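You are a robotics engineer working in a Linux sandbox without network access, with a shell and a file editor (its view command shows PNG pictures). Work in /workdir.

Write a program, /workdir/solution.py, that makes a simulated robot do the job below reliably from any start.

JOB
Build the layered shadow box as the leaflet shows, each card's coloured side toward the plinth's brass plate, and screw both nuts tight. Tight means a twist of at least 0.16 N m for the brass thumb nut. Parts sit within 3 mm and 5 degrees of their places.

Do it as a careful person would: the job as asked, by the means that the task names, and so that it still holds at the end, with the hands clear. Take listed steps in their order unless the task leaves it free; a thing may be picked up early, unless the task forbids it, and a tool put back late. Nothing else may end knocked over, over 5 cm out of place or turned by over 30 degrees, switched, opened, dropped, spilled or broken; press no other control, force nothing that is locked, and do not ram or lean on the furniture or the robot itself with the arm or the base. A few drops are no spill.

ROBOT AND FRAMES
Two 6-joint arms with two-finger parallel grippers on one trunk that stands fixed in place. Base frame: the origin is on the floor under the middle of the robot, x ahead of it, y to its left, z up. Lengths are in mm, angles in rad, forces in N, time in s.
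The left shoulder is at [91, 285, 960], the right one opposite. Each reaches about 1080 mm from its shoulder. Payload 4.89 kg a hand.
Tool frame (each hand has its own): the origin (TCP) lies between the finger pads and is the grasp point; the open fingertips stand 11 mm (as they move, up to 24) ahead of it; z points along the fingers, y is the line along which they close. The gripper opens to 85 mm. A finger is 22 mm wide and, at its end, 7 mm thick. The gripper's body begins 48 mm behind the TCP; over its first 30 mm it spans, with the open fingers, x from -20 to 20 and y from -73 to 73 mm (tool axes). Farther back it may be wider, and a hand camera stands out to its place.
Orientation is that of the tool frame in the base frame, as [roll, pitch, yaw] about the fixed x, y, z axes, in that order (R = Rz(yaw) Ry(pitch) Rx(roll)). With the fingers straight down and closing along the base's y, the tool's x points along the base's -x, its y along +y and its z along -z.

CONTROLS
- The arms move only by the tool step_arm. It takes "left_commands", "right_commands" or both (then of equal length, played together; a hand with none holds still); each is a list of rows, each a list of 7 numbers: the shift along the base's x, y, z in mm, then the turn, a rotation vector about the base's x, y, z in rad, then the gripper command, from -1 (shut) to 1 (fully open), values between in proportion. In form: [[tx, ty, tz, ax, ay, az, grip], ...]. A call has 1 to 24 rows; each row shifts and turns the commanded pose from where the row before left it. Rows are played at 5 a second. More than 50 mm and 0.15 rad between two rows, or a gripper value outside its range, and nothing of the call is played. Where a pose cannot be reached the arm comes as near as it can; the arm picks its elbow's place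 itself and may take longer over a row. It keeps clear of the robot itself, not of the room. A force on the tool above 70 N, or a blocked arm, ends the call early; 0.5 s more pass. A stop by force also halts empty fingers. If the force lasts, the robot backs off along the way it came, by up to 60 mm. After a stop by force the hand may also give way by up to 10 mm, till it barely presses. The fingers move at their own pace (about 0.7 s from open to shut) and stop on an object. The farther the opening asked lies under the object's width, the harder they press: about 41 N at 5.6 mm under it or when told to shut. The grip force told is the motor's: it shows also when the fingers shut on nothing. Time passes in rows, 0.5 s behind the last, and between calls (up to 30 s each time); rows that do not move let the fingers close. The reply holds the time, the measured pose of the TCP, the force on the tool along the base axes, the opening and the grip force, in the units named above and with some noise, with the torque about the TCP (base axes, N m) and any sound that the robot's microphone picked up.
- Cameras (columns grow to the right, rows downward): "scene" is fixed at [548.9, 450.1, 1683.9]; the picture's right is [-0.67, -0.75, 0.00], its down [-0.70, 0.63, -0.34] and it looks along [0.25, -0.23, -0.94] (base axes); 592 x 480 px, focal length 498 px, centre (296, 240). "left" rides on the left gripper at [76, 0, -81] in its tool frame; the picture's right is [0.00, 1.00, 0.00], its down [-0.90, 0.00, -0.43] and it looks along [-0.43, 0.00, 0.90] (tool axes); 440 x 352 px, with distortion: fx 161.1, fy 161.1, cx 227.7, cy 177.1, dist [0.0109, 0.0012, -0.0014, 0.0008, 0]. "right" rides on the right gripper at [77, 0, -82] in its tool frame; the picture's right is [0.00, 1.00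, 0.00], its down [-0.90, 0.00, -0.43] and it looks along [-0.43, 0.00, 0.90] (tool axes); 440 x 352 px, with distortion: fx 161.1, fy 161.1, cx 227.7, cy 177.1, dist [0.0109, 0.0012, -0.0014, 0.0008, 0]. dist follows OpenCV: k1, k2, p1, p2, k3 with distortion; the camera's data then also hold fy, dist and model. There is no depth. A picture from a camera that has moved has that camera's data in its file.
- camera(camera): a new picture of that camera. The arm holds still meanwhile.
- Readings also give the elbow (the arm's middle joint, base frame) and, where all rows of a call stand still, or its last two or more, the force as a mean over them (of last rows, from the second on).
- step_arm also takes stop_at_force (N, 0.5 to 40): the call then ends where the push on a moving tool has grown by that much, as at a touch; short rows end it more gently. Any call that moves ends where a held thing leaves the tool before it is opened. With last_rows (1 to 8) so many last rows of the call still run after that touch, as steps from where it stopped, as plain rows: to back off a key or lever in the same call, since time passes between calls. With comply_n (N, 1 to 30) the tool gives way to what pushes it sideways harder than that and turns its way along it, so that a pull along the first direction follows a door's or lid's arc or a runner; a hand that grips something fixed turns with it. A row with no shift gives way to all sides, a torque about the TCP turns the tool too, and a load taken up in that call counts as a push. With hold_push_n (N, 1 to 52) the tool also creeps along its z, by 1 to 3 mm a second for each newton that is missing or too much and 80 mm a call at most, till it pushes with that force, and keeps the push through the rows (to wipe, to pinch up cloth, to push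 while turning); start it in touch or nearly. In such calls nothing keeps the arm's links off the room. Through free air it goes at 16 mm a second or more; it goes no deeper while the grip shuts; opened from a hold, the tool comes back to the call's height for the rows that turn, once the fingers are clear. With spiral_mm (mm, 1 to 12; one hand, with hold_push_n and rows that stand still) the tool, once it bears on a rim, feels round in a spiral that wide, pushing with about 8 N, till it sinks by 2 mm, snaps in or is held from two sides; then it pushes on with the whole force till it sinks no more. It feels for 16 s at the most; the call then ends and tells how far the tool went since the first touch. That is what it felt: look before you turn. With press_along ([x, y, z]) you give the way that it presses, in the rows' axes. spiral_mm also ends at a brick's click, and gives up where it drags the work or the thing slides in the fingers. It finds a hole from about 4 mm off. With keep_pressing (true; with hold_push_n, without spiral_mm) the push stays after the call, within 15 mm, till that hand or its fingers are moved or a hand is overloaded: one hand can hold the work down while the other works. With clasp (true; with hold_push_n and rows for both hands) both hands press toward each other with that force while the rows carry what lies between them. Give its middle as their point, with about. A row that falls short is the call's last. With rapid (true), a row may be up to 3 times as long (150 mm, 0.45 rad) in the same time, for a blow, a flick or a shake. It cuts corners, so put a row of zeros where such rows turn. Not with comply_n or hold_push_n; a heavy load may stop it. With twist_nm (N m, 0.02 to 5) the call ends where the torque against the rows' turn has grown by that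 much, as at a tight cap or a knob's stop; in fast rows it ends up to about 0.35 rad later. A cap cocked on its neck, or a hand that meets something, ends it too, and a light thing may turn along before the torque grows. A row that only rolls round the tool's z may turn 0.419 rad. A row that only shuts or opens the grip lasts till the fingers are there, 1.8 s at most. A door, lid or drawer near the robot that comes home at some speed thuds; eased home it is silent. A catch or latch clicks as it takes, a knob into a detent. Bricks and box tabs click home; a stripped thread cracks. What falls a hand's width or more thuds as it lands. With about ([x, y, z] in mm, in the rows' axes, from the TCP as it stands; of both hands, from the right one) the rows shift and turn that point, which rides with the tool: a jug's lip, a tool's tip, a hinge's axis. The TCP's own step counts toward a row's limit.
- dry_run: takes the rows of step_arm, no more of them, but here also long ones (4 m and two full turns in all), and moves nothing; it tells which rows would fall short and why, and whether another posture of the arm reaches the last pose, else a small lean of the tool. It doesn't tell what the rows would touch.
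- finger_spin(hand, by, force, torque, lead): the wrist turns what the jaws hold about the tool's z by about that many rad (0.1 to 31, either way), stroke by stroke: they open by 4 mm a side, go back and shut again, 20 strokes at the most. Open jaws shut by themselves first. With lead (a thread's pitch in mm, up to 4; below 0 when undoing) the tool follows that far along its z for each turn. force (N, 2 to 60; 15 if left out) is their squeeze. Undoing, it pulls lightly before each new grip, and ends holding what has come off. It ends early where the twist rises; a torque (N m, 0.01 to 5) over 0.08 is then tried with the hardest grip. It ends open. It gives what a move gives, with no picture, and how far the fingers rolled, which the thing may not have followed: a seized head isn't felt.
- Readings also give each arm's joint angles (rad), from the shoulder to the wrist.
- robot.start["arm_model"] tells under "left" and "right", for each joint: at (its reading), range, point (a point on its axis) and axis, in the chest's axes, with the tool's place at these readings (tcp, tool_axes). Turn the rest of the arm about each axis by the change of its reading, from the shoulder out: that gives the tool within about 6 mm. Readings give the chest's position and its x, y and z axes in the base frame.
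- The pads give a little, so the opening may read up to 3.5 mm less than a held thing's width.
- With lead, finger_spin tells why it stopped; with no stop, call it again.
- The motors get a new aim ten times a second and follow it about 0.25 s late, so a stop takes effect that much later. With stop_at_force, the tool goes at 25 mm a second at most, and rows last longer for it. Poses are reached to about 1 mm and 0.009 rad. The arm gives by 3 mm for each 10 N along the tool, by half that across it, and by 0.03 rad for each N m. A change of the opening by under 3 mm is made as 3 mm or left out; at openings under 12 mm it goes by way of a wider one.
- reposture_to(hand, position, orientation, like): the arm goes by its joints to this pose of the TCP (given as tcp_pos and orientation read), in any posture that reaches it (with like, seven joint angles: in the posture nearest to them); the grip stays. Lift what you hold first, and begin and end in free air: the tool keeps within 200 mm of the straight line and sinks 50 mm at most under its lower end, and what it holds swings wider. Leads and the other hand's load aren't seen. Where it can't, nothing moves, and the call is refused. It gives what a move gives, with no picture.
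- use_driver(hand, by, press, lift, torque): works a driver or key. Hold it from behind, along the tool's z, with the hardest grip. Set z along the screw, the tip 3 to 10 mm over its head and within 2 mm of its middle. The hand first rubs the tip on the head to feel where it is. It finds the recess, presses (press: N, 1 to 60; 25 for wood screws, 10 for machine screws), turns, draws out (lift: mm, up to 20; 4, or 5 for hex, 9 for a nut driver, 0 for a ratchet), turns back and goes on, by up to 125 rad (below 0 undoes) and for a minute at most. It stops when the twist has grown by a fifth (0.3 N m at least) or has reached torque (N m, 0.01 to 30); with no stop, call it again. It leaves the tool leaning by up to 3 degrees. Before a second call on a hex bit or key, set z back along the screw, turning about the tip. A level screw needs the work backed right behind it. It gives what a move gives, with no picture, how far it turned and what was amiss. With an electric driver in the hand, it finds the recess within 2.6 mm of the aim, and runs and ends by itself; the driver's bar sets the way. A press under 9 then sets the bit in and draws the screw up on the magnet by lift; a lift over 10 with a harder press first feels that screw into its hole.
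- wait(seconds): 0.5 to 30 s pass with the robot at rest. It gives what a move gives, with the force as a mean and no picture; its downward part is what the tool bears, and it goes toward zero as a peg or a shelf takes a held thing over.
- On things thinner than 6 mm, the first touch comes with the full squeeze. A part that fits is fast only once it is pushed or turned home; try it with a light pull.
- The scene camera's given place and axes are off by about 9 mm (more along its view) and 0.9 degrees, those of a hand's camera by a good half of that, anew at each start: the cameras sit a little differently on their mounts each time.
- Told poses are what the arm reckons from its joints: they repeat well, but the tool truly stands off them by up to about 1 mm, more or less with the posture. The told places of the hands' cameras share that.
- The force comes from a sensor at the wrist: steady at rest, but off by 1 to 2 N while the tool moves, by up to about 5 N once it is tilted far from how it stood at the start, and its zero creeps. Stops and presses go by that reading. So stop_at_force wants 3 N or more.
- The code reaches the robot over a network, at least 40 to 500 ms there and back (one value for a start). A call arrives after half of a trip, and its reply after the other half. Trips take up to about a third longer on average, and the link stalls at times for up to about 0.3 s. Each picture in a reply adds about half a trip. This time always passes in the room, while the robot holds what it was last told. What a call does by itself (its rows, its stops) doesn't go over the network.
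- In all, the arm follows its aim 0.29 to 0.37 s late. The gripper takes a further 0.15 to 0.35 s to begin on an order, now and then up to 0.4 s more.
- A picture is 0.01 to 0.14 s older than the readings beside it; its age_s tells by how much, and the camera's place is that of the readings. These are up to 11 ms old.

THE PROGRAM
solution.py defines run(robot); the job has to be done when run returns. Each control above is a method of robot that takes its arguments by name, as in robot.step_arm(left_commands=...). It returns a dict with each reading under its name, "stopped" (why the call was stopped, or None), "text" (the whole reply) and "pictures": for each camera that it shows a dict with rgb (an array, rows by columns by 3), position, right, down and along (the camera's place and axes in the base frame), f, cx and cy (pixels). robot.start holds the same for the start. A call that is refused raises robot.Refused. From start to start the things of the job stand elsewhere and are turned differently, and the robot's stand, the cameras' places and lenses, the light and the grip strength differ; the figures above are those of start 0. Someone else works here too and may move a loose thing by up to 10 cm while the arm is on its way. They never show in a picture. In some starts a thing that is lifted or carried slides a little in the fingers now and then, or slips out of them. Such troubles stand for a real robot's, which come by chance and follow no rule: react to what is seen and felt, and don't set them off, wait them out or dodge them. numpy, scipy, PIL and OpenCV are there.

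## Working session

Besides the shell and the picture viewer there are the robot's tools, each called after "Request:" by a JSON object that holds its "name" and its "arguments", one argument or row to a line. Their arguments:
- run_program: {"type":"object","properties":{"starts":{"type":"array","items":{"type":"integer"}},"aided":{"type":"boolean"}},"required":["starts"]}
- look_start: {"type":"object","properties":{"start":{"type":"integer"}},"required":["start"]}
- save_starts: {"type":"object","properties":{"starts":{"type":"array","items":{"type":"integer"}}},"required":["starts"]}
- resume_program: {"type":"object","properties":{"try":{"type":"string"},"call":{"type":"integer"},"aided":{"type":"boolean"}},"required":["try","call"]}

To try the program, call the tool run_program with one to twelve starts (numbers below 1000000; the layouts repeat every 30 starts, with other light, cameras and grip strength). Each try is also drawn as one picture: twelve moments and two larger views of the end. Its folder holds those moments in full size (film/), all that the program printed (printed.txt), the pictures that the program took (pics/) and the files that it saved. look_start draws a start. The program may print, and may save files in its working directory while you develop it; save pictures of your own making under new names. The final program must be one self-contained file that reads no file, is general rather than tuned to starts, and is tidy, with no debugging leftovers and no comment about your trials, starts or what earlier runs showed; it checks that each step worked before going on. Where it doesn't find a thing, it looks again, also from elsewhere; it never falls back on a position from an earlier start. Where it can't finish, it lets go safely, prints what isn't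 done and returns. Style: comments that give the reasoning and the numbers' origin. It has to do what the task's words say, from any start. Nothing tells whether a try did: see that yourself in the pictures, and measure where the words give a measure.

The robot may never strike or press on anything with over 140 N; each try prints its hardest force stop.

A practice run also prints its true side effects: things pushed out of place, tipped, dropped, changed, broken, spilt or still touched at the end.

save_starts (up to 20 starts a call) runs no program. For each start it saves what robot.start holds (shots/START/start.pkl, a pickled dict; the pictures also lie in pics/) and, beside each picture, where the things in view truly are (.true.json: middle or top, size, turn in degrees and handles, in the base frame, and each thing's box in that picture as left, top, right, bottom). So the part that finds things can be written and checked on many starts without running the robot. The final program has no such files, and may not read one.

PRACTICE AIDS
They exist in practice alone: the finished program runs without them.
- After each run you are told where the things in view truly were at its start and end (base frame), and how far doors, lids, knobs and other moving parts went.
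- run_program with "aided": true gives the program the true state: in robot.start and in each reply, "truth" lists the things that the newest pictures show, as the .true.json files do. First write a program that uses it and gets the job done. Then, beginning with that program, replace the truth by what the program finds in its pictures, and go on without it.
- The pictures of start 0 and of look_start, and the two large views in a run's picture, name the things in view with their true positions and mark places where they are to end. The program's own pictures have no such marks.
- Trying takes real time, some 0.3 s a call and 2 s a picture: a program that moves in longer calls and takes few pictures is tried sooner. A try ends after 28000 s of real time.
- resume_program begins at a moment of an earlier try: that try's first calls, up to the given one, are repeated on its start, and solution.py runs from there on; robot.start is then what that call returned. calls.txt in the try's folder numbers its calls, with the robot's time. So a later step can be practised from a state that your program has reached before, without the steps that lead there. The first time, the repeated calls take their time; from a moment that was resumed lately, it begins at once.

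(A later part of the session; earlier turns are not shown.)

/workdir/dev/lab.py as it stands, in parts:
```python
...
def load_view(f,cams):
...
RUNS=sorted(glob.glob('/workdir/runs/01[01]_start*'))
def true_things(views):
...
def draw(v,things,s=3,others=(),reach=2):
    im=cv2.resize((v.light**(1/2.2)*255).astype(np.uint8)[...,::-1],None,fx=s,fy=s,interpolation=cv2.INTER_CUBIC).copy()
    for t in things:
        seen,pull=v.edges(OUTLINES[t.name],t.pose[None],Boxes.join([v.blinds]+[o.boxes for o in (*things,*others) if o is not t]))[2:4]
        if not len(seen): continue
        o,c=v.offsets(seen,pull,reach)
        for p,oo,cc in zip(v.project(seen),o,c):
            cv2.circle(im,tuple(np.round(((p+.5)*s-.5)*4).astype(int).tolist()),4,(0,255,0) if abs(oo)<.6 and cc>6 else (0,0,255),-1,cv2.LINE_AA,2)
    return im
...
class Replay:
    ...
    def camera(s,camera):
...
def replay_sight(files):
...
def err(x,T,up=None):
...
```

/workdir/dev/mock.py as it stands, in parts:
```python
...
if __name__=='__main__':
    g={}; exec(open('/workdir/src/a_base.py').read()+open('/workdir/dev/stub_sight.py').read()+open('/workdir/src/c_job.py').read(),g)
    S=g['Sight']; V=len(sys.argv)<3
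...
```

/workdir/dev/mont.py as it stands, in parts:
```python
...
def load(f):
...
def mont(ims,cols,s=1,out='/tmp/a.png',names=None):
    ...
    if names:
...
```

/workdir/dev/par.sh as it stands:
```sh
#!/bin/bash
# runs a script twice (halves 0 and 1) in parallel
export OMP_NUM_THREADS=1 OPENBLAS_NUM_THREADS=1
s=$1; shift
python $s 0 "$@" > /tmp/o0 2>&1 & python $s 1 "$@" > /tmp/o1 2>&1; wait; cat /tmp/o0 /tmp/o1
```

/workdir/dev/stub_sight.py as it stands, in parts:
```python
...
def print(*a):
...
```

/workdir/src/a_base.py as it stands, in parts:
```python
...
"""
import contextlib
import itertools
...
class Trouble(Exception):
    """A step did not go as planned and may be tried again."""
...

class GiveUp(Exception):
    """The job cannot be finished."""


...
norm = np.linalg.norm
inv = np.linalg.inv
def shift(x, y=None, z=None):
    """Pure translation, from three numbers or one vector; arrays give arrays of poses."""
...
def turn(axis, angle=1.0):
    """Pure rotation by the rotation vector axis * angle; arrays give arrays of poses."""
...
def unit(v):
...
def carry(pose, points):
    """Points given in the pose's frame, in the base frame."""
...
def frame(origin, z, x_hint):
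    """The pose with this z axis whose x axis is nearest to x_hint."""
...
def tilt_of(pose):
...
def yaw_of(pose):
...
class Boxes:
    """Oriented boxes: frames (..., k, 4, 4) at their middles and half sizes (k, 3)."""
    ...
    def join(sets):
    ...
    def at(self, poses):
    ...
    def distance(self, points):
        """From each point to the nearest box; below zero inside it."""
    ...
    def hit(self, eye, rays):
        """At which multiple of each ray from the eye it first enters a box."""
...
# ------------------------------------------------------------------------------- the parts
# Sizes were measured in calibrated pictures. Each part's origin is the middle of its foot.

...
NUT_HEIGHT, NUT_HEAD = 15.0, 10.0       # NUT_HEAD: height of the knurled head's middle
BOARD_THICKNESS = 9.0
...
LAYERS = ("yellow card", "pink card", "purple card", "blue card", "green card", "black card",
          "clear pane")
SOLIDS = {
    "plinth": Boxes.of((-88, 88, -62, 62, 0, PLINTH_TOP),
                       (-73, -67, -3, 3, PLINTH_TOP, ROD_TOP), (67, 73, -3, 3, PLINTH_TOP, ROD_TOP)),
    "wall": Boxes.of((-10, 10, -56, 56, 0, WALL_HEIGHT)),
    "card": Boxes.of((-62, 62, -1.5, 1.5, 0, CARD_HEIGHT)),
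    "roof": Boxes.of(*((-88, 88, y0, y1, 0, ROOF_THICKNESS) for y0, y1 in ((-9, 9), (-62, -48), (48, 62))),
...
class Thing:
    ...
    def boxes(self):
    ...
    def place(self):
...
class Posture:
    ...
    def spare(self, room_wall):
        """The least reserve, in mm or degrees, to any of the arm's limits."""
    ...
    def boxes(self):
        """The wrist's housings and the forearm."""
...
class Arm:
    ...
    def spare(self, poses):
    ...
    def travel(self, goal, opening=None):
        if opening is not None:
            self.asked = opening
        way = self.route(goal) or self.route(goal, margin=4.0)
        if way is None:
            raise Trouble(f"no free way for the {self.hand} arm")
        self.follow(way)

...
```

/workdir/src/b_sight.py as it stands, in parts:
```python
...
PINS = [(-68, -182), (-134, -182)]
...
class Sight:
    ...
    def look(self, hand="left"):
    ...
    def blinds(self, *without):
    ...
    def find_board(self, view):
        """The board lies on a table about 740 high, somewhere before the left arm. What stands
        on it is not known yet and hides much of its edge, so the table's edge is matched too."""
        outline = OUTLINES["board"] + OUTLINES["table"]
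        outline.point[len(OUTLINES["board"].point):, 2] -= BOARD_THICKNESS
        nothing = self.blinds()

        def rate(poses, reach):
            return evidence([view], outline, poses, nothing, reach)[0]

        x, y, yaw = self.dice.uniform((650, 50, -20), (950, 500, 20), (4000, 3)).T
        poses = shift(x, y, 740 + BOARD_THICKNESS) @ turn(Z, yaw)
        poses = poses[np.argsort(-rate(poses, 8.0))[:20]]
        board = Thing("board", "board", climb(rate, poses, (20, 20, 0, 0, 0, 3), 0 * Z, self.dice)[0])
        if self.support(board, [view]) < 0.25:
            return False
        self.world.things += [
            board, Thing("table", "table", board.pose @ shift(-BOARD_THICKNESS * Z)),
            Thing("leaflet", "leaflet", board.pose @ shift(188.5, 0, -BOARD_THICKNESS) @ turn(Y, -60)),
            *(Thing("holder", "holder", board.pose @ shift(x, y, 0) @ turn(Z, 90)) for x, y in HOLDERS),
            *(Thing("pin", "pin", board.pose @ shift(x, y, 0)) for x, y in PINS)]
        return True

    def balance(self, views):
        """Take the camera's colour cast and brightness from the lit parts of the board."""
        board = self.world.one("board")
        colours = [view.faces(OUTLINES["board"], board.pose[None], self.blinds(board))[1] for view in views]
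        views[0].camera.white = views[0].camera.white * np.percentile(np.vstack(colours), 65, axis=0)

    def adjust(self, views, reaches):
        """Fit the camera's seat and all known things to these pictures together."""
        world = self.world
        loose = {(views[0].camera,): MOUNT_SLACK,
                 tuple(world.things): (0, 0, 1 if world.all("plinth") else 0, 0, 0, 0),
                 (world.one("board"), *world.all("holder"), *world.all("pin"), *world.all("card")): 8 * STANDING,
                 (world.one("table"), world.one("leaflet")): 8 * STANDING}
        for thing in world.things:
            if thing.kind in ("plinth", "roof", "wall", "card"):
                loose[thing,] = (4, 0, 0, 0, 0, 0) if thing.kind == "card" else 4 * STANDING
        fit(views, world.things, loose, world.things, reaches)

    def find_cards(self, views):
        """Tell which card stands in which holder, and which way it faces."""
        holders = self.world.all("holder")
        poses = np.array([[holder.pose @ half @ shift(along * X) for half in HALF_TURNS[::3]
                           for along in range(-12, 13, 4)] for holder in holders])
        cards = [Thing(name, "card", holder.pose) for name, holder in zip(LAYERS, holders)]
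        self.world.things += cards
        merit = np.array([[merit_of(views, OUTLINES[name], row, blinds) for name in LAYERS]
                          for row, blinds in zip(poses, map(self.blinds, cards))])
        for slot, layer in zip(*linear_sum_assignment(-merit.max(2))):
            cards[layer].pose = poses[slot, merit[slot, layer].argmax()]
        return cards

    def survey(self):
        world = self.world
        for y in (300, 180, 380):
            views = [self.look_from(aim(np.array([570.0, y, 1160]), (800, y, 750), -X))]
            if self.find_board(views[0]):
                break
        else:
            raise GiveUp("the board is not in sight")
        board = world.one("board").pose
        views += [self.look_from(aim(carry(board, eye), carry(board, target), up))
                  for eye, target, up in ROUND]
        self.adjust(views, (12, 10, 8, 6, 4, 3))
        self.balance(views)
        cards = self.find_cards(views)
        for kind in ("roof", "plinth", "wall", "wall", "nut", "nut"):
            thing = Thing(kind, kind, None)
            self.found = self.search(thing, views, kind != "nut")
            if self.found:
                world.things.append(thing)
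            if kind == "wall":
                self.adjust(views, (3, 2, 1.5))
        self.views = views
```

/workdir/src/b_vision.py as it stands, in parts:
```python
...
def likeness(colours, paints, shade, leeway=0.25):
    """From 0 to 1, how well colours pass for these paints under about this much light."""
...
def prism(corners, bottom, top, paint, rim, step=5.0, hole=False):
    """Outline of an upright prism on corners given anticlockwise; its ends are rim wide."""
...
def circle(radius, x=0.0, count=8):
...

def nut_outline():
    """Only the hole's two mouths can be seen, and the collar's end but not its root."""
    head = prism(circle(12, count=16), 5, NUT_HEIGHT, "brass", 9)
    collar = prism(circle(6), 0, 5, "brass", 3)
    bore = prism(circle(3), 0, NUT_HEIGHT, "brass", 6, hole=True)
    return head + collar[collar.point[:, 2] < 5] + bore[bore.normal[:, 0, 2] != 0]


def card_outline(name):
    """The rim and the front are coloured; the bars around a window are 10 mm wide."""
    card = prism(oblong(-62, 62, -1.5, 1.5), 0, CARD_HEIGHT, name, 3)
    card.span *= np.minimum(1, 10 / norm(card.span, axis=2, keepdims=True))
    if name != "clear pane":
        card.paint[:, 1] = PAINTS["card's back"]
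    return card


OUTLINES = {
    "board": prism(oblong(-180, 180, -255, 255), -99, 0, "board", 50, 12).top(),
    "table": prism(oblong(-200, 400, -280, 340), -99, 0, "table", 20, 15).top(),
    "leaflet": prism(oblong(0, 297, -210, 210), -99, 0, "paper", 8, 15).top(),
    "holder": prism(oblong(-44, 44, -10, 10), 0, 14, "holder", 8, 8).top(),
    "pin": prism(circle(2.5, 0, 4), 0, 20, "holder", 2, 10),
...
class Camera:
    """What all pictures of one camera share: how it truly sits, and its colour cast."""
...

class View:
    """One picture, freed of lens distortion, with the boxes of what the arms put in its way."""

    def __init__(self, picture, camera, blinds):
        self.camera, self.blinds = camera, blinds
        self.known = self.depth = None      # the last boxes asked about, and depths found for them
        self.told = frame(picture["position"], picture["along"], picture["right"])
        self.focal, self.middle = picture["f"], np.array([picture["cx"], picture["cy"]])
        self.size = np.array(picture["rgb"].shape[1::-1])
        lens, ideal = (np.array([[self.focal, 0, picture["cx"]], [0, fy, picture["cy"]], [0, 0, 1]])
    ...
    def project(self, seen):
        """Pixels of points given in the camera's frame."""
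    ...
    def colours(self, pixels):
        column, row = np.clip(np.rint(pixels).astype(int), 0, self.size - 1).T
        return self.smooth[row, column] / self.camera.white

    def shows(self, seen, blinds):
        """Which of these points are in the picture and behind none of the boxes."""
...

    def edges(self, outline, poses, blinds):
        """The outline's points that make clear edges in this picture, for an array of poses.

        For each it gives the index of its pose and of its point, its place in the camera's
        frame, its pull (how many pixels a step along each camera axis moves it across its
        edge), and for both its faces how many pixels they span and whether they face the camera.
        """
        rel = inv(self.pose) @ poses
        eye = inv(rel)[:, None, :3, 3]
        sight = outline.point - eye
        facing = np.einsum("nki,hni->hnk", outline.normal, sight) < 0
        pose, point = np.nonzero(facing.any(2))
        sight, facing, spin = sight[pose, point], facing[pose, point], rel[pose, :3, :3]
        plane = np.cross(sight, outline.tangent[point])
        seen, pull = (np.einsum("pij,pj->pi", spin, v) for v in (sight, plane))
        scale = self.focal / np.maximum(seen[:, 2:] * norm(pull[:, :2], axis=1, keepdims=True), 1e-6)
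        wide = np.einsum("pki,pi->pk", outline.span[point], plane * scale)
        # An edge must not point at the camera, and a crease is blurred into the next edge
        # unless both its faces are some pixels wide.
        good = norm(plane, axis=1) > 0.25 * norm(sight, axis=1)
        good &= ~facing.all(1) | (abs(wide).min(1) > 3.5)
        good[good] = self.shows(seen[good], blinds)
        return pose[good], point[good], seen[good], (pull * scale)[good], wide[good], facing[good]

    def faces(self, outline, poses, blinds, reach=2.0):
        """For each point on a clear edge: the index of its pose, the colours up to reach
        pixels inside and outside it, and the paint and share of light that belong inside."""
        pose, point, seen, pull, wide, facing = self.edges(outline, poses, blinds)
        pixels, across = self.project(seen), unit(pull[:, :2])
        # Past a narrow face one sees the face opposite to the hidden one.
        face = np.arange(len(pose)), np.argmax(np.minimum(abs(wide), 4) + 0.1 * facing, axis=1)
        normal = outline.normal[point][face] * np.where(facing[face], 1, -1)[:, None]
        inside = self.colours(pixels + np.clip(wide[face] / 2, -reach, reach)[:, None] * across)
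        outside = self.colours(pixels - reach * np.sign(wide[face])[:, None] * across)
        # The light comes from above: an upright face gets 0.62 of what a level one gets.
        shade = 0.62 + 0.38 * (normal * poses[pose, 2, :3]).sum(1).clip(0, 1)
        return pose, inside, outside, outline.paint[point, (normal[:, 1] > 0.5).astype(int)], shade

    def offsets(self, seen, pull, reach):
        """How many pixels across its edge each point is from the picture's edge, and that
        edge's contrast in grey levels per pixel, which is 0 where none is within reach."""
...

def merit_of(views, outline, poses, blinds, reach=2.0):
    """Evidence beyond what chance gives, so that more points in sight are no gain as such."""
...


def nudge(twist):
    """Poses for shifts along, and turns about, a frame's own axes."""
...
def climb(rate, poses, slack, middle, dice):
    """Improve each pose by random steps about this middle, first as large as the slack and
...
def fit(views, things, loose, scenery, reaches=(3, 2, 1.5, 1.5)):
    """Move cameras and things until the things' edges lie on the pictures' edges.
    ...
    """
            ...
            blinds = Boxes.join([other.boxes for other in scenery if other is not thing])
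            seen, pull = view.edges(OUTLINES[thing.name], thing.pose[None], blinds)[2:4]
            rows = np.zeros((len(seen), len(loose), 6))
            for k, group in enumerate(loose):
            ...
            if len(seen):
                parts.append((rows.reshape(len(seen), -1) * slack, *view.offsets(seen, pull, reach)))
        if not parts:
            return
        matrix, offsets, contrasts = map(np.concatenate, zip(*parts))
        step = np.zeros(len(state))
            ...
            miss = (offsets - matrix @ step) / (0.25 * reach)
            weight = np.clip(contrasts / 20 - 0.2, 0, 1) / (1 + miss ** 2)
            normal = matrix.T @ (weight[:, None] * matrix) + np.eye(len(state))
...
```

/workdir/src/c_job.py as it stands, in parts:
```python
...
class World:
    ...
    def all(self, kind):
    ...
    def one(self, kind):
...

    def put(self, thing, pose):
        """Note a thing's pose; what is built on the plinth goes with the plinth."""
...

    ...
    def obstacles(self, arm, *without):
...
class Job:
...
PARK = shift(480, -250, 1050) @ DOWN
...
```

```bash
cd /workdir && python - <<'E'
s=open('/workdir/src/b_vision.py').read()
old=s[s.index("    def edges(self"):s.index("def merit_of(")]
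new='''    def edges(self, outline, poses, blinds):
        """The outline's points that make clear edges in this picture, for an array of poses."""
        rel = inv(self.pose) @ poses
        sight = outline.point - inv(rel)[:, None, :3, 3]
        facing = np.einsum("nki,hni->hnk", outline.normal, sight) < 0
        pose, point = np.nonzero(facing.any(2))
        sight, facing, spin = sight[pose, point], facing[pose, point], rel[pose, :3, :3]
        plane = np.cross(sight, outline.tangent[point])
        seen, pull = (np.einsum("pij,pj->pi", spin, v) for v in (sight, plane))
        scale = self.focal / np.maximum(seen[:, 2:] * norm(pull[:, :2], axis=1, keepdims=True), 1e-6)
        wide = np.einsum("pki,pi->pk", outline.span[point], plane * scale)
        # An edge must not point at the camera, and a crease is blurred into the next edge
        # unless both its faces are some pixels wide.
        good = norm(plane, axis=1) > 0.25 * norm(sight, axis=1)
        good &= ~facing.all(1) | (abs(wide).min(1) > 3.5)
        good[good] = self.shows(seen[good], blinds)
        pose, point, seen, pull, wide, facing = (a[good] for a in (pose, point, seen, pull * scale, wide, facing))
        # The colour is judged on the wider face; past a narrow one lies the hidden one's opposite.
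        face = np.arange(len(pose)), np.argmax(np.minimum(abs(wide), 4) + 0.1 * facing, axis=1)
        normal = outline.normal[point][face] * np.where(facing[face], 1, -1)[:, None]
        # The light comes from above: an upright face gets 0.62 of what a level one gets.
        shade = 0.62 + 0.38 * (normal * poses[pose, 2, :3]).sum(1).clip(0, 1)
        return Edges(pose, seen, pull * np.sign(wide[face])[:, None], abs(wide[face]),
                     outline.paint[point, (normal[:, 1] > 0.5).astype(int)], shade)

    def beside(self, edges, reach):
        """The colours up to reach pixels inside, and that far outside, each edge."""
        pixels, inward = self.project(edges.seen), unit(edges.pull[:, :2])
        return (self.colours(pixels + np.minimum(edges.width / 2, reach)[:, None] * inward),
                self.colours(pixels - reach * inward))

    def offsets(self, edges, reach):
        """How many pixels inward of each point the picture's edge lies, and from 0 to 1 how
        clear that edge is. Of the edges within reach, one with the right colour inside wins."""
        steps = np.arange(-reach - 1, reach + 1.1, 0.5)
        inward = unit(edges.pull[:, None, :2])
        line = self.project(edges.seen)[:, None] + steps[:, None] * inward
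        profile = sum(cv2.remap(self.light, (line + k * inward[..., ::-1] * (1, -1)).astype(np.float32),
                                None, cv2.INTER_CUBIC) for k in (-1, 0, 1)) / 3
        slope = norm(profile[:, 2:] - profile[:, :-2], axis=2)
        before, here, after = slope[:, :-2], slope[:, 1:-1], slope[:, 2:]
        places = steps[2:-2] + 0.25 * (before - after) / np.minimum(before + after - 2 * here, -1e-9)
        contrast = np.where((here >= before) & (here >= after), here, 0.0)
        contrast /= np.sqrt(profile[:, 2:-2].mean(2).clip(0.01))    # grain makes about 0.03
        inside = self.colours(line[:, 2:-2] + np.minimum(edges.width / 2, 2)[:, None, None] * inward)
        match = 0.2 + 0.8 * likeness(inside, edges.paint[:, None], edges.shade[:, None])
        best = np.argmax(np.sqrt(contrast) * match * np.exp(-0.5 * (steps[2:-2] / reach) ** 2), axis=1)
        best = np.arange(len(best)), best
        return places[best].clip(-reach - 1, reach + 1), match[best] * (contrast[best] / 0.15 - 0.2).clip(0, 1)


# ------------------------------------------------------------------------------- matching


def evidence(views, outline, poses, blinds, reach=2.0):
    """For each pose, the sum of what speaks for it, and the number of points in sight.

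    A point counts 1 if the colour inside it is right and differs from that outside it.
    """
    total, count = np.zeros((2, len(poses)))
    for view in views:
        edges = view.edges(outline, poses, blinds)
        inside, outside = view.beside(edges, reach)
        match = likeness(inside, edges.paint, edges.shade)
        edge = np.clip(norm(inside - outside, axis=1) / 0.15, 0, 1)
        total += np.bincount(edges.pose, 0.15 * match + 0.1 * edge + 0.75 * match * edge, len(poses))
        count += np.bincount(edges.pose, minlength=len(poses))
    return total, count


'''
s=s.replace(old,new)
s=s.replace('''        column, row = np.clip(np.rint(pixels).astype(int), 0, self.size - 1).T
        return self.smooth[row, column] / self.camera.white''','''        pixels = np.clip(np.rint(pixels).astype(int), 0, self.size - 1)
        return self.smooth[pixels[..., 1], pixels[..., 0]] / self.camera.white''')
s=s.replace('''class View:
''','''# Points on edges in a picture: the index of the pose, the place in the camera's frame, how many
# pixels a step along each camera axis moves the point inward across its edge, how many pixels
# wide the face inside is, and that face's paint and share of light.
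Edges = collections.namedtuple("Edges", "pose seen pull width paint shade")


class View:
''')
s=s.replace('''            seen, pull = view.edges(OUTLINES[thing.name], thing.pose[None], blinds)[2:4]
''','''            edges = view.edges(OUTLINES[thing.name], thing.pose[None], blinds)
            seen, pull = edges.seen, edges.pull
''').replace("*view.offsets(seen, pull, reach)","*view.offsets(edges, reach)").replace("matrix, offsets, contrasts = map","matrix, offsets, clearness = map").replace("np.clip(contrasts / 20 - 0.2, 0, 1) / (1 + miss ** 2)","clearness / (1 + miss ** 2)")
open('/workdir/src/b_vision.py','w').write(s)
s=open('/workdir/src/a_base.py').read().replace("import contextlib","import collections\nimport contextlib"); open('/workdir/src/a_base.py','w').write(s)

s=open('/workdir/src/b_sight.py').read()
s=s.replace('''        colours = [view.faces(OUTLINES["board"], board.pose[None], self.blinds(board))[1] for view in views]
''','''        colours = [view.beside(view.edges(OUTLINES["board"], board.pose[None], self.blinds(board)), 6)[0]
                   for view in views]
''')
s=s.replace('''for x, y in PINS)]
''','''for x, y in PINS)]
        self.world.things += [Thing(name, "card", holder.pose)
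                              for name, holder in zip(LAYERS, self.world.all("holder"))]
''')
s=s.replace('''        cards = [Thing(name, "card", holder.pose) for name, holder in zip(LAYERS, holders)]
        self.world.things += cards
''','''        cards = self.world.all("card")
''')
s=s.replace("    def adjust(self, views, reaches):","    def adjust(self, views, reaches, kinds=SOLIDS):").replace("        fit(views, world.things, loose, world.things, reaches)","        fit(views, [thing for thing in world.things if thing.kind in kinds], loose, world.things, reaches)")
s=s.replace("        self.adjust(views, (12, 10, 8, 6, 4, 3))\n","        self.balance(views[:1])\n        self.adjust(views, (12, 10, 8, 6, 4, 3), (\"board\", \"table\", \"leaflet\"))\n")
open('/workdir/src/b_sight.py','w').write(s)
s=open('/workdir/dev/lab.py').read()
s=s.replace("        seen,pull=v.edges(OUTLINES[t.name],t.pose[None],Boxes.join([v.blinds]+[o.boxes for o in (*things,*others) if o is not t]))[2:4]\n","        e=v.edges(OUTLINES[t.name],t.pose[None],Boxes.join([o.boxes for o in (*things,*others) if o is not t])); seen=e.seen\n").replace("v.offsets(seen,pull,reach)","v.offsets(e,reach)").replace("cc>6","cc>.1")
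open('/workdir/dev/lab.py','w').write(s)
E
cat > /tmp/t8.py <<'E'
exec(open('/workdir/dev/lab.py').read())
cal=pickle.load(open('/tmp/cal.pkl','rb')); dice=np.random.default_rng(1)
for r in RUNS[int(sys.argv[1])::2]:
  print(r[-7:],end=' ')
  for k in range(5):
    fs=sorted(glob.glob(r+'/00[0-5]*.pkl')); S=replay_sight(fs); V=[S.look() for f in fs]; T=true_things([load_view(f,{}) for f in fs])
    if k:
        E=nudge(dice.normal(size=6)*(5,5,10,.5,.5,.5))
        for v in V: v.told=v.told@cal[r]@inv(E)
    else: E=cal[r]
    ok=S.find_board(V[0]); b=S.world.one('board'); S.balance(V[:1]); w=S.cameras['left'].white
    S.adjust(V,(12,10,8,6,4,3),('board','table','leaflet')); S.balance(V); print(np.round([norm(err(b,T)[:2]),norm((inv(E)@S.cameras['left'].pose)[:3,3])],1),end=' ')
  print(w,S.cameras['left'].white)
E
dev/par.sh /tmp/t8.py
```

```text
_start0 [0.5 1.4] [0.6 1.5] [0.5 1.5] [0.5 1.5] [0.5 1.5] [0.71 0.69 0.63] [0.68 0.66 0.6 ]
start31 [1.3 1.4] [1.2 1.7] [1.4 1.2] [1.2 1.4] [1.2 1.4] [0.81 0.77 0.71] [0.72 0.68 0.62]
start38 [1.8 1.2] [1.7 1.1] [1.8 1.3] [1.8 1.2] [1.8 1.1] [0.65 0.59 0.53] [0.62 0.57 0.5 ]
start43 [1.8 2.3] [1.7 2.5] [1.7 2.3] [1.8 2.3] [1.7 2.4] [0.62 0.59 0.54] [0.62 0.59 0.54]
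start48 [1.1 1.3] [1.1 1.3] [1.2 1.5] [1.  1.2] [1.1 1.3] [0.76 0.71 0.63] [0.69 0.64 0.56]
start51 [1.  1.8] [25.9 17.8] [0.9 1.7] [1.  1.8] [1.  1.8] [0.79 0.73 0.65] [0.73 0.68 0.6 ]
start57 [1.  0.7] [1.1 0.8] [1.  0.6] [1.1 0.9] [1. 1.] [0.71 0.69 0.62] [0.69 0.67 0.6 ]
_start3 [1.1 2.1] [1.1 2. ] [1.1 2. ] [1.1 2. ] [1.1 2. ] [0.64 0.62 0.56] [0.62 0.6  0.53]
start37 [1.1 1.8] [1.2 2.2] [1.  1.8] [1.1 1.9] [1.1 1.9] [0.7  0.69 0.62] [0.64 0.62 0.56]
start39 [0.4 1.6] [0.4 1.5] [0.4 1.5] [0.4 1.5] [0.4 1.6] [0.7  0.66 0.59] [0.68 0.63 0.56]
start47 [0.3 1.2] [0.3 1.3] [0.3 1.2] [0.3 1.1] [0.3 1.1] [0.68 0.64 0.56] [0.65 0.61 0.54]
start49 [1.  1.5] [1.1 1.4] [0.9 1.4] [1.1 1.3] [1.  1.4] [0.8  0.79 0.74] [0.76 0.75 0.7 ]
start54 [1.4 1.2] [1.4 1.3] [1.3 1.4] [1.3 1.4] [1.3 1.3] [0.66 0.63 0.55] [0.66 0.62 0.53]
start58 [1.5 3. ] [1.5 3. ] [1.5 2.7] [1.5 3.1] [1.5 3.3] [0.84 0.79 0.71] [0.73 0.68 0.61]
```

```bash
cd /workdir && cat > /tmp/t9.py <<'E'
exec(open('/workdir/dev/lab.py').read())
cal=pickle.load(open('/tmp/cal.pkl','rb')); ims=[];nm=[]
for r in RUNS:
    for f in sorted(glob.glob(r+'/*confirm_nut*.pkl'))[:3]:
        cams={}; v=load_view(f,cams); cams['left'].pose=cal[r]; tcp=np.array(v.d['state']['left_tcp_pos'])
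        c=[t for t in v.d['truth'] if 'nut' in t['name']]
        if not c: continue
        t=min(c,key=lambda t:norm(t['centre']-tcp)); p=v.project(carry(inv(v.pose),np.array(t['centre']))).round().astype(int)
        im=(v.light**(1/2.2)*255).astype(np.uint8)[p[1]-22:p[1]+22,p[0]-22:p[0]+22,::-1]
        if im.shape[:2]==(44,44): ims.append(im.copy()); nm.append(f"{r[-2:]} {t['tilt']}")
mont(ims,9,4,names=nm)
E
python /tmp/t9.py
```

```text
(no output)
```

View /tmp/a.png

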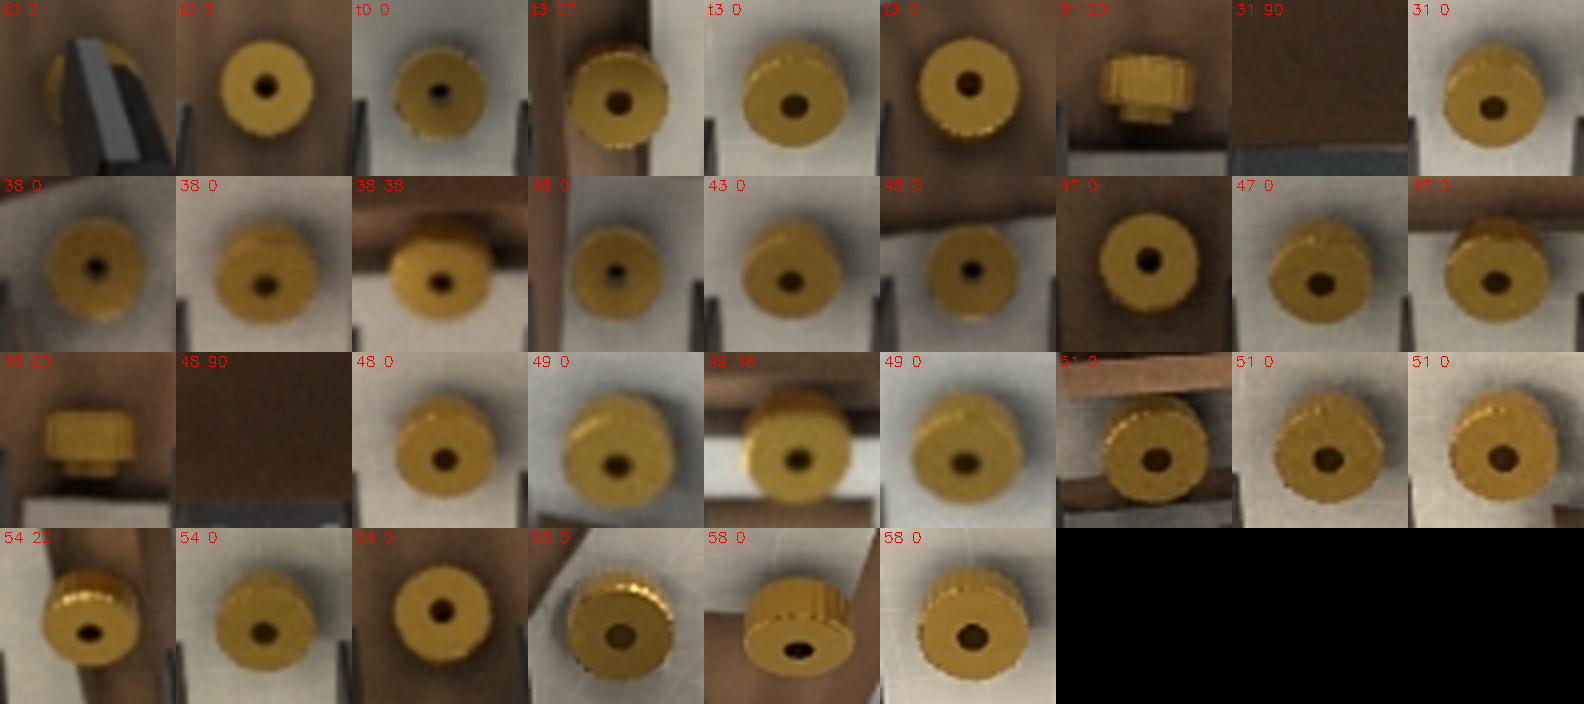

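```bash
cd /workdir && python - <<'E'
s=open('/workdir/src/b_vision.py').read()
old=s[s.index("def nut_outline():"):s.index("def card_outline(")]
new='''def nut_outline():
    """Shiny brass shows no creases, so the nut is known by its contour and its dark hole."""
    head = prism(circle(12, count=16), 5, NUT_HEIGHT, "brass", 9)
    collar = prism(circle(6), 0, 5, "brass", 3)
    collar = collar[collar.point[:, 2] < 5]
    # The head hides the collar from above, as if the collar's side faced well downward.
    collar.normal[:] = unit(collar.normal - Z)
    outline = head + collar
    outline.span[:] = 2 * unit(outline.span)
    mouths = prism(circle(3), 0, NUT_HEIGHT, "brass", 3, hole=True)
    mouths = mouths[mouths.normal[:, 0, 2] != 0]
    mouths.normal[:, 1] = mouths.span[:, 1] = 0
    mouths.span[:, 1] = 0.1 * mouths.span[:, 0]
    return outline + mouths


'''
s=s.replace(old,new).replace("    mouths.normal[:, 1] = mouths.span[:, 1] = 0\n    mouths.span[:, 1] = 0.1 * mouths.span[:, 0]\n","    mouths.normal[:, 1] = mouths.span[:, 1] = 0\n")
open('/workdir/src/b_vision.py','w').write(s)
E
cat > src/b_sight.py <<'E'


# ------------------------------------------------------------------------------- looking

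# A hand's camera in the tool's frame, and how far it may sit off that (mm and degrees).
CAMERA = shift(76, 0, -81) @ frame(np.zeros(3), (-0.431, 0, 0.902), Y)
MOUNT_SLACK = np.array([5, 5, 10, 0.6, 0.6, 0.6])

# What belongs to the board, in the board's frame: the cards' holders and the walls' pins.
HOLDERS = [(-70, 182), (0, 182), (70, 182), (140, 182), (5, -182), (72, -182), (140, -182)]
PINS = [(-68, -182), (-134, -182)]

# Eye, target and the picture's upward direction for a first round over the board, in its
# frame. They look in from three sides, which is what tells how the camera sits.
ROUND = [((-220, 110, 270), (20, 170, 40), -X), ((-20, 60, 300), (30, 200, 0), Y),
         ((-200, 0, 230), (60, 0, 10), -X), ((-20, -40, 300), (0, -190, 0), -Y),
         ((-220, -120, 270), (0, -170, 40), -X)]

STANDING = np.array([1, 1, 0, 0, 0, 0.6])       # the ways a thing can move, in mm and degrees
LOOSE = np.array([1, 1, 1, 0.8, 0.8, 0.8])
HALF_TURNS = turn(np.vstack([0 * X, X, Y, Z]), 180)

BORNE_OUT = 0.33        # share of an outline that pictures must bear out; chance gives up to 0.2


def aim(eye, target, up, above=15):
    """The tool pose that shows the target so many degrees over the picture's middle, where
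    the fingers do not cover it."""
    ahead = unit(np.asarray(target, float) - eye)
    return frame(eye, ahead, np.cross(ahead, up)) @ turn(X, -above) @ inv(CAMERA)


def distinct(poses, middle):
    """The first of the poses for each place, to 15 mm, and each rough direction."""
    keys = np.c_[(poses @ shift(middle))[:, :3, 3] / 15, 1.5 * abs(poses[:, :3, 1])]
    return poses[np.sort(np.unique(np.rint(keys), axis=0, return_index=True)[1])]


class Sight:
    """Finds the things in the hands' pictures and keeps the world's poses up to date."""

    def __init__(self, world):
        self.world = world
        self.cameras = {"left": Camera(), "right": Camera()}
        self.dice = np.random.default_rng(0)

    # -- taking pictures

    def look(self, hand="left"):
        world = self.world
        picture = world.robot.camera(camera=hand)["pictures"][hand]
        arms = Boxes.join([world.left.boxes(), world.right.boxes()])
        return View(picture, self.cameras[hand], Boxes(arms.frames[0], arms.half))

    def look_from(self, pose):
        arm = self.world.left
        arm.travel(pose, None if arm.load else 0.0)
        return self.look()

    def look_at(self, points, blinds, nearest, earlier):
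        """A picture from a free place that has most of these points in sight, is close to
        them, and is on another side than those of the earlier pictures."""
        arm, target = self.world.left, points.mean(0)
        around, steep, far = np.array(list(itertools.product(
            range(0, 360, 30), (15, 35, 55), nearest * np.array([1, 1.3, 1.65, 2.1])))).T
        ways = (turn(Z, around) @ turn(Y, steep))[:, :3, 2]
        eyes = target + far[:, None] * ways
        shown = np.array([(blinds.hit(eye, points - eye) > 0.98).mean() for eye in eyes])
        before = np.array([0 * Z] + [unit(view.pose[:3, 3] - target) for view in earlier])
        merit = shown * (0.15 + norm(ways[:, None] - before, axis=2).min(1).clip(0, 0.8)) / np.sqrt(far)
        ups = turn(Z, np.arange(5, 360, 45))[:, :3, 0]
        poses = np.array([aim(eye, target, up, 22) for eye in eyes for up in ups])
        effort = norm(poses[:, :3, :3] - arm.pose[:3, :3], axis=(1, 2))
        merit = np.repeat(merit, len(ups)) * (1 - 0.07 * effort) * (arm.spare(poses) > 3)
        best = np.argsort(-merit)[:min(300, np.count_nonzero(merit))]
        free = arm.boxes(poses[best], 20.0).gap(self.world.obstacles(arm, arm.load)) > 15
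        for pose in poses[best[free]][:8]:
            with contextlib.suppress(NoWay):
                return [self.look_from(pose)]
        return []

    def look_closely(self, thing):
        """Two pictures of the thing from different sides."""
        points, views = carry(thing.pose, OUTLINES[thing.name].point[::3]), []
        for _ in range(2):
            views += self.look_at(points + Z, self.blinds(thing), 140 if thing.kind == "nut" else 210, views)
        return views

    # -- matching one thing

    def blinds(self, *without):
        """The boxes of all things but these and what is built on them."""
        gone = [part for thing in without for part in self.world.family(thing)]
        return Boxes.join([thing.boxes for thing in self.world.things if thing not in gone])

    def support(self, things, views):
        """The share of these things' outlines in sight that the pictures bear out."""
        total, count = np.sum([evidence(
            views, OUTLINES[thing.name], thing.pose[None],
            Boxes.join([other.boxes for other in self.world.things if other is not thing]))
            for thing in things], axis=0)[:, 0]
        return total / max(count, 12)

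    def rater(self, thing, views, thinning=1, resting=False):
        """A function that rates poses of the thing. One that is resting has to touch something
        and must not sink into anything."""
        outline, blinds = OUTLINES[thing.name][::thinning], self.blinds(thing)

        def rate(poses, reach):
            merit = merit_of(views, outline, poses, blinds, reach)
            if resting:
                points = outline.point @ poses[:, :3, :3].transpose(0, 2, 1) + poses[:, None, :3, 3]
                gap = blinds.distance(points.reshape(-1, 3)).reshape(len(poses), -1).min(1)
                merit -= 0.5 * abs(merit) * np.clip((abs(gap) - 0.7 * reach) / (2 * reach), 0, 1)
            return merit

        return rate

    def refine(self, thing, views, slack, poses=None, resting=False):
        """Match the thing to the pictures near its pose, or near the best of these poses."""
        poses = thing.pose[None] if poses is None else poses
        rate = self.rater(thing, views, 1, resting)
        self.world.put(thing, climb(rate, poses, slack, thing.middle, self.dice)[0])
        family = self.world.family(thing)
        fit(views, family, {tuple(family): slack}, self.world.things, (2, 1.5, 1.5))

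    def rough_poses(self, thing, views, upright):
        """Some quite different poses that put the thing where the views agree on its colour.

        Each 5 mm cell over the table gets the share of views that show the colour there. A
        pose is good if cells just inside its edges have a high share and those outside a low one.
        """
        outline, blinds, dice = OUTLINES[thing.name], self.blinds(thing), self.dice
        shape = np.array([124, 128, 36])
        corner = self.world.one("table").place + (-210, -290, 0)
        cells = corner + 5.0 * np.indices(shape).reshape(3, -1).T
        votes, seen_by = np.zeros((2, len(cells)))
        for view in views:
            seen = carry(inv(view.pose), cells)
            shown = view.shows(seen, blinds)
            votes[shown] += likeness(view.colours(view.project(seen[shown])), outline.paint[0, 0], 0.8)
            seen_by += shown
        share = votes / (seen_by + 0.7)
        spans = outline.span.reshape(-1, 3)
        odds = norm(spans, axis=1).clip(0, 10)
        some = dice.choice(len(spans), 70, p=odds / odds.sum())
        probes = np.vstack([outline.point[some // 2] + way * unit(spans[some]) for way in (4, -7)])

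        def rate(poses, _):
            points = probes @ poses[:, :3, :3].transpose(0, 2, 1) + (poses[:, None, :3, 3] - corner)
            index = np.clip(np.rint(points / 5).astype(int), 0, shape - 1)
            values = share.reshape(shape)[index[..., 0], index[..., 1], index[..., 2]]
            return values[:, :70].sum(1) - 0.6 * values[:, 70:].sum(1)

        count = 40000
        poses = turn(Z, dice.uniform(0, 360, count))
        if not upright:
            lean = np.where(dice.random(count) < 0.5, 90 * dice.integers(0, 4, count),
                            dice.uniform(0, 360, count))
            poses = poses @ turn(X, lean) @ turn(np.eye(3)[dice.integers(0, 3, count)],
                                                 90 * dice.integers(0, 4, count))
        # What lies loose has something under it, which rules out most of the cells.
        odds = share ** 4 * (abs(blinds.distance(cells)) < (20 if thing.kind == "nut" else 130)) + 1e-9
        anchors = np.einsum("nij,nj->ni", poses[:, :3, :3], dice.choice(probes[:70], count))
        poses[:, :3, 3] = dice.choice(cells, count, p=odds / odds.sum()) - anchors
        if upright:
            poses[:, 2, 3] = self.world.one("board").place[2]
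        poses = distinct(poses[np.argsort(-rate(poses, 0))[:3000]], thing.middle)[:200]
        size = 3 if thing.kind == "nut" else 12
        poses = climb(rate, poses, size * (STANDING if upright else LOOSE), thing.middle, dice)
        return distinct(poses[SOLIDS[thing.kind].at(poses).gap(blinds, 0.0) > -15], thing.middle)[:16]

    def match(self, thing, views, poses, upright):
        """Match the thing from these rough poses; returns whether the pictures bear it out.

        The best matches are compared with their half turns, which look much alike.
        """
        if not len(poses):
            return False
        slack = 8 * STANDING if upright else (4, 4, 4, 25, 25, 0) if thing.kind == "nut" else 8 * LOOSE
        rate = self.rater(thing, views, 1 + len(OUTLINES[thing.name].point) // 100, not upright)
        best = climb(rate, poses, np.array(slack), thing.middle, self.dice)[:2, None]
        turns = shift(thing.middle) @ (HALF_TURNS[::3] if upright else HALF_TURNS) @ shift(-thing.middle)
        self.refine(thing, views, np.divide(slack, 3), (best @ turns).reshape(-1, 4, 4), not upright)
        if not upright:
            self.set_level(thing, views)
        return (self.support([thing], views) > BORNE_OUT
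                and thing.boxes.gap(self.blinds(thing), 0.0)[0] > -8)

    def set_level(self, thing, views):
        """A thing that nearly stands on the board or the table does stand on it."""
        board = self.world.one("board")
        on_board = (abs(carry(inv(board.pose), thing.place)[:2]) < SOLIDS["board"].half[0, :2]).all()
        floor = (board if on_board else self.world.one("table")).place[2]
        if tilt_of(thing.pose) < (10 if thing.kind == "nut" else 2) and abs(thing.place[2] - floor) < 4:
            middle = carry(thing.pose, thing.middle)
            thing.pose = frame((*middle[:2], floor), Z, thing.pose[:3, 0])
            fit(views, [thing], {(thing,): 3 * STANDING}, self.world.things, (2, 1.5))

    def match_closely(self, thing, upright):
        """Take close pictures of a thing whose pose is roughly known, and match it to them."""
        views = self.look_closely(thing)
        poses = thing.pose[None]
        if thing.kind == "nut":
            stances = turn(Z, self.dice.uniform(0, 360, 16)) @ turn(X, np.repeat((0, 40, 90, 90, 180), (1, 4, 5, 5, 1)))
            poses = shift(carry(thing.pose, thing.middle)) @ stances @ shift(-thing.middle)
        return self.match(thing, views, poses, upright)

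    def hunt(self, thing, views, upright):
        """Search these pictures for the thing, and then more of them, each of the place nearest
        to its last one that has not been seen from two sides yet."""
        world = self.world
        grid = np.array(list(itertools.product(range(-190, 400, 20), range(-270, 340, 20), [18])))
        spots = carry(world.one("table").pose, grid)
        spots = spots[self.blinds(thing).distance(spots) > 8]
        last, views = thing.pose, list(views)
        for _ in range(10):
            if len(views) > 1 and self.match(thing, views, self.rough_poses(thing, views, upright), upright):
                if self.match_closely(thing, upright):
                    return
            world.put(thing, last)
            blinds = self.blinds(thing)
            looks = sum((view.shows(carry(inv(view.pose), spots), blinds) for view in views), 0 * spots[:, 0])
            open_spots = spots[looks < 2]
            if not len(open_spots):
                views, open_spots = [], spots
            apart = norm(open_spots[:, None] - open_spots, axis=2) < 100
            focus = np.argmax(np.sqrt(apart.sum(1)) / (100 + norm(open_spots - thing.place, axis=1)))
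            views += self.look_at(open_spots[apart[focus]], blinds, 220, views[-2:])
            spots = spots[norm(spots - open_spots[focus], axis=1) > 30]
        raise GiveUp(f"the {thing.name} is nowhere to be seen")

    # -- the first look round

    def find_board(self, view):
        """The board lies on a table about 740 high, somewhere before the left arm. What stands
        on it is not known yet and hides much of its edge, so the table's edge is matched too."""
        world = self.world
        world.things = []
        outline = OUTLINES["board"] + OUTLINES["table"]
        outline.point[len(OUTLINES["board"].point):, 2] -= BOARD_THICKNESS
        nothing = self.blinds()

        def rate(poses, reach):
            return evidence([view], outline, poses, nothing, reach)[0]

        x, y, yaw = self.dice.uniform((650, 50, -20), (950, 500, 20), (4000, 3)).T
        poses = shift(x, y, 740 + BOARD_THICKNESS) @ turn(Z, yaw)
        poses = poses[np.argsort(-rate(poses, 8.0))[:20]]
        board = climb(rate, poses, np.array([20, 20, 0, 0, 0, 3]), 0 * Z, self.dice)[0]
        holders = [board @ shift(x, y, 0) @ turn(Z, 90) for x, y in HOLDERS]
        world.things = [
            Thing("board", "board", board), Thing("table", "table", board @ shift(-BOARD_THICKNESS * Z)),
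            Thing("leaflet", "leaflet", board @ shift(188.5, 0, -BOARD_THICKNESS) @ turn(Y, -60)),
            *(Thing("holder", "holder", pose) for pose in holders),
            *(Thing("pin", "pin", board @ shift(x, y, 0)) for x, y in PINS),
            *(Thing(name, "card", pose) for name, pose in zip(LAYERS, holders))]
        return self.support([world.one("board")], [view]) > 0.25

    def balance(self, views):
        """Take the camera's colour cast and brightness from the lit parts of the board."""
        board = self.world.one("board")
        blinds = self.blinds(board)
        colours = [view.beside(view.edges(OUTLINES["board"], board.pose[None], blinds), 6)[0] for view in views]
        views[0].camera.white = views[0].camera.white * np.percentile(np.vstack(colours), 65, axis=0)

    def adjust(self, views, things, reaches):
        """Fit the camera's seat and these things to the pictures, all together."""
        world = self.world
        loose = {(views[0].camera,): MOUNT_SLACK,
                 (world.one("board"), *world.all("holder"), *world.all("pin"), *world.all("card")): 8 * STANDING,
                 (world.one("table"), world.one("leaflet")): 8 * STANDING}
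        for thing in things:
            if thing.kind in ("plinth", "roof", "wall", "card"):
                loose[thing,] = (4, 0, 0, 0, 0, 0) if thing.kind == "card" else 4 * STANDING
        fit(views, things, loose, world.things, reaches)

    def calibrate(self):
        """Find the board and how the left camera sits; returns the pictures taken for it."""
        world, camera = self.world, self.cameras["left"]
        for y in (300, 180, 380):
            views = [self.look_from(aim(np.array([570.0, y, 1160]), (800, y, 750), -X))]
            if not self.find_board(views[0]):
                continue
            board = world.one("board").pose
            views += [self.look_from(aim(carry(board, eye), carry(board, target), up))
                      for eye, target, up in ROUND]
            # A fit that took wrong edges for the board's is begun anew from another guess.
            for _ in range(6):
                self.balance(views[:1])
                self.adjust(views, world.things[:3], (12, 10, 8, 6, 4, 3))
                self.balance(views)
                if self.support(world.things[:1], views) > 0.6:
                    return views
                camera.pose = nudge(MOUNT_SLACK * self.dice.normal(size=6))
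                self.find_board(views[0])
        raise GiveUp("the board is not in sight")

    def sort_cards(self, views):
        """Tell which card stands in which holder, and which way it faces."""
        cards = self.world.all("card")
        poses = np.array([[card.pose @ half @ shift(along * X) for half in HALF_TURNS[::3]
                           for along in range(-12, 13, 4)] for card in cards])
        merit = np.array([[merit_of(views, OUTLINES[name], row, blinds) for name in LAYERS]
                          for row, blinds in zip(poses, map(self.blinds, cards))])
        for slot, layer in zip(*linear_sum_assignment(-merit.max(2))):
            cards[layer].pose = poses[slot, merit[slot, layer].argmax()]

    def face_plinth(self, views):
        """Turn the plinth's frame so that its -y face is the one with the brass plate."""
        plinth = self.world.one("plinth")
        plate = np.array([(x, -63, z) for x in range(-28, 29, 4) for z in (8, 12)])
        blinds, views = self.blinds(plinth), list(views)
        for attempt in range(5):
            votes = 0.0
            for view, (sign, half) in itertools.product(views, zip((1, -1), HALF_TURNS[::3])):
                seen = carry(inv(view.pose) @ plinth.pose @ half, plate)
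                squarely = unit(carry(inv(plinth.pose @ half), view.pose[:3, 3]) - plate[0])[1] < -0.4
                colours = view.colours(view.project(seen[view.shows(seen, blinds) & squarely]))
                # Blue over green is about 0.5 in brass and 0.85 in walnut.
                votes += sign * np.clip((0.72 - colours[:, 2] / colours[:, 1]) / 0.1, -1, 1).sum()
            if abs(votes) > 15:
                plinth.pose = plinth.pose @ HALF_TURNS[0 if votes > 0 else 3]
                return
            points = carry(plinth.pose @ HALF_TURNS[3 * (attempt % 2)], plate - 2 * Y)
            views += self.look_at(points, self.blinds(), 200, views[-1:])
        raise GiveUp("the plinth's brass plate is not in sight")

    def survey(self):
        """Find everything. Each thing found tells what hides what, so the large ones go first."""
        world = self.world
        views = self.calibrate()
        self.sort_cards(views)
        middle = world.one("board").pose
        for kind in ("roof", "plinth", "wall", "wall"):
            thing = Thing(kind, kind, middle)
            if not self.match(thing, views, self.rough_poses(thing, views, True), True):
                self.hunt(thing, views, True)
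            world.things.append(thing)
        self.adjust(views, world.things, (3, 2, 1.5, 1.5))
        self.face_plinth(views)
        for _ in range(2):
            nut = Thing("nut", "nut", middle)
            self.hunt(nut, views, False)
            world.things.append(nut)
E
python - <<'E'
s=open('/workdir/src/a_base.py').read()
s=s.replace('''class GiveUp(Exception):''','''class NoWay(Trouble):
    """The arm cannot get there without touching something."""


class GiveUp(Exception):''').replace('raise Trouble(f"no free way for the','raise NoWay(f"no free way for the')
open('/workdir/src/a_base.py','w').write(s)
s=open('/workdir/src/c_job.py').read()
s=s.replace('''    def put(self, thing, pose):''','''    def family(self, thing):
        """The thing with all that is built on it."""
        return [thing, *self.built] if thing.kind == "plinth" else [thing]

    def put(self, thing, pose):''')
open('/workdir/src/c_job.py','w').write(s)
E
cat > dev/spy.py <<'E'


# ---- development only: logging and picture saving
import pickle, time
_print = print
def log(*a):
    with open('log.txt', 'a') as f: _print(*a, file=f)
def print(*a):
    log('PRINT', *a); _print(*a)
np.set_printoptions(precision=1, suppress=True, linewidth=200)
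_NAMES = {'yellow':'yellow card','pink':'pink card','purple':'purple card','blue':'blue card','green':'green card','black':'black card','pane':'clear pane'}
def _tname(t):
    for k in ('plinth','wall','roof','nut'):
        if k in t['name']: return k
    for k in _NAMES:
        if k in t['name']: return _NAMES[k]
_truth = []
def _vs(th):
    h = {'plinth':141,'wall':101,'card':100,'roof':38,'nut':15}.get(th.kind, 0); mid = carry(th.pose, (0, 0, h / 2))
    s = f"{th.name} {mid} yaw {yaw_of(th.pose):.1f} tilt {tilt_of(th.pose):.1f}"
    c = [t for t in _truth if _tname(t) == th.name]
    if c:
        t = min(c, key=lambda t: norm(t['centre'] - mid)); s += f" | err {mid - t['centre']} yaw {t['yaw']} tilt {t['tilt']}"
    return s
_look = Sight.look
_count = [0]
def look(self, hand='left'):
    import inspect
    w = self.world; rb = w.robot; tag = [f.function for f in inspect.stack()[1:7] if f.function not in ('look_from', 'look_at', 'wrapped', '<listcomp>', '<lambda>')][0]
    class R:
        def camera(s, camera):
            s.r = rb.camera(camera=camera); return s.r
    w.robot = R()
    try: v = _look(self, hand); r = w.robot.r
    finally: w.robot = rb
    d = dict(r); d['state'] = {k: x for k, x in w.readings.items() if k not in ('pictures', 'text', 'truth')}
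    d['things'] = [(t.name, t.kind, t.pose.copy()) for t in w.things]; d['load'] = w.things.index(w.left.load) if w.left.load else None; d['hold'] = w.left.hold
    d['built'] = {w.things.index(t): s for t, s in w.built.items()}; d['cameras'] = {k: (c.pose, c.white) for k, c in self.cameras.items()}
    pickle.dump(d, open(f'{_count[0]:03d}_{tag}_{hand}.pkl', 'wb')); v.number = _count[0]; _count[0] += 1
    _truth[:] = r.get('truth', [])
    return v
Sight.look = look
def _wrap(cls, name, before=False):
    f = getattr(cls, name, None)
    if f is None: return
    def wrapped(self, *a, **k):
        w = self.world; t0 = time.time(); out = 'raised'
        th = next((x for x in a if isinstance(x, Thing)), None) or next((x.part for x in a if isinstance(x, Grasps)), None) or w.left.load
        try:
            out = f(self, *a, **k); return out
        finally:
            o = out if isinstance(out, (bool, np.bool_, str, float)) else ''
            log(f"t={w.readings['t']:.0f} #{_count[0]-1} {name} {o} {_vs(th) if th else ''} sup {getattr(self,'last',0):.2f} ({time.time()-t0:.0f}s)")
    setattr(cls, name, wrapped)
_support = Sight.support
def support(self, things, views):
    self.last = _support(self, things, views); return self.last
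Sight.support = support
for _n in ('match', 'hunt', 'calibrate', 'face_plinth', 'confirm', 'check_load', 'check_seated', 'find_again', 'track_plinth', 'watch'): _wrap(Sight, _n)
for _n in ('feel_for_rod', 'stage_nut', 'drag_plinth', 'press_home'): _wrap(Job, _n)
E
cat > dev/only_survey.py <<'E'
def run(robot):
    job = Job(robot); job.helper.travel(PARK)
    try: job.sight.survey()
    except (GiveUp, Trouble) as e: print('stopped', e)
    for t in job.world.things:
        if t.kind in ('plinth','wall','card','roof','nut'): log(_vs(t))
E
cat src/a_base.py src/b_vision.py src/b_sight.py src/c_job.py dev/spy.py dev/only_survey.py > solution.py; python -c "exec(open('solution.py').read())"
```

```text
(no output)
```

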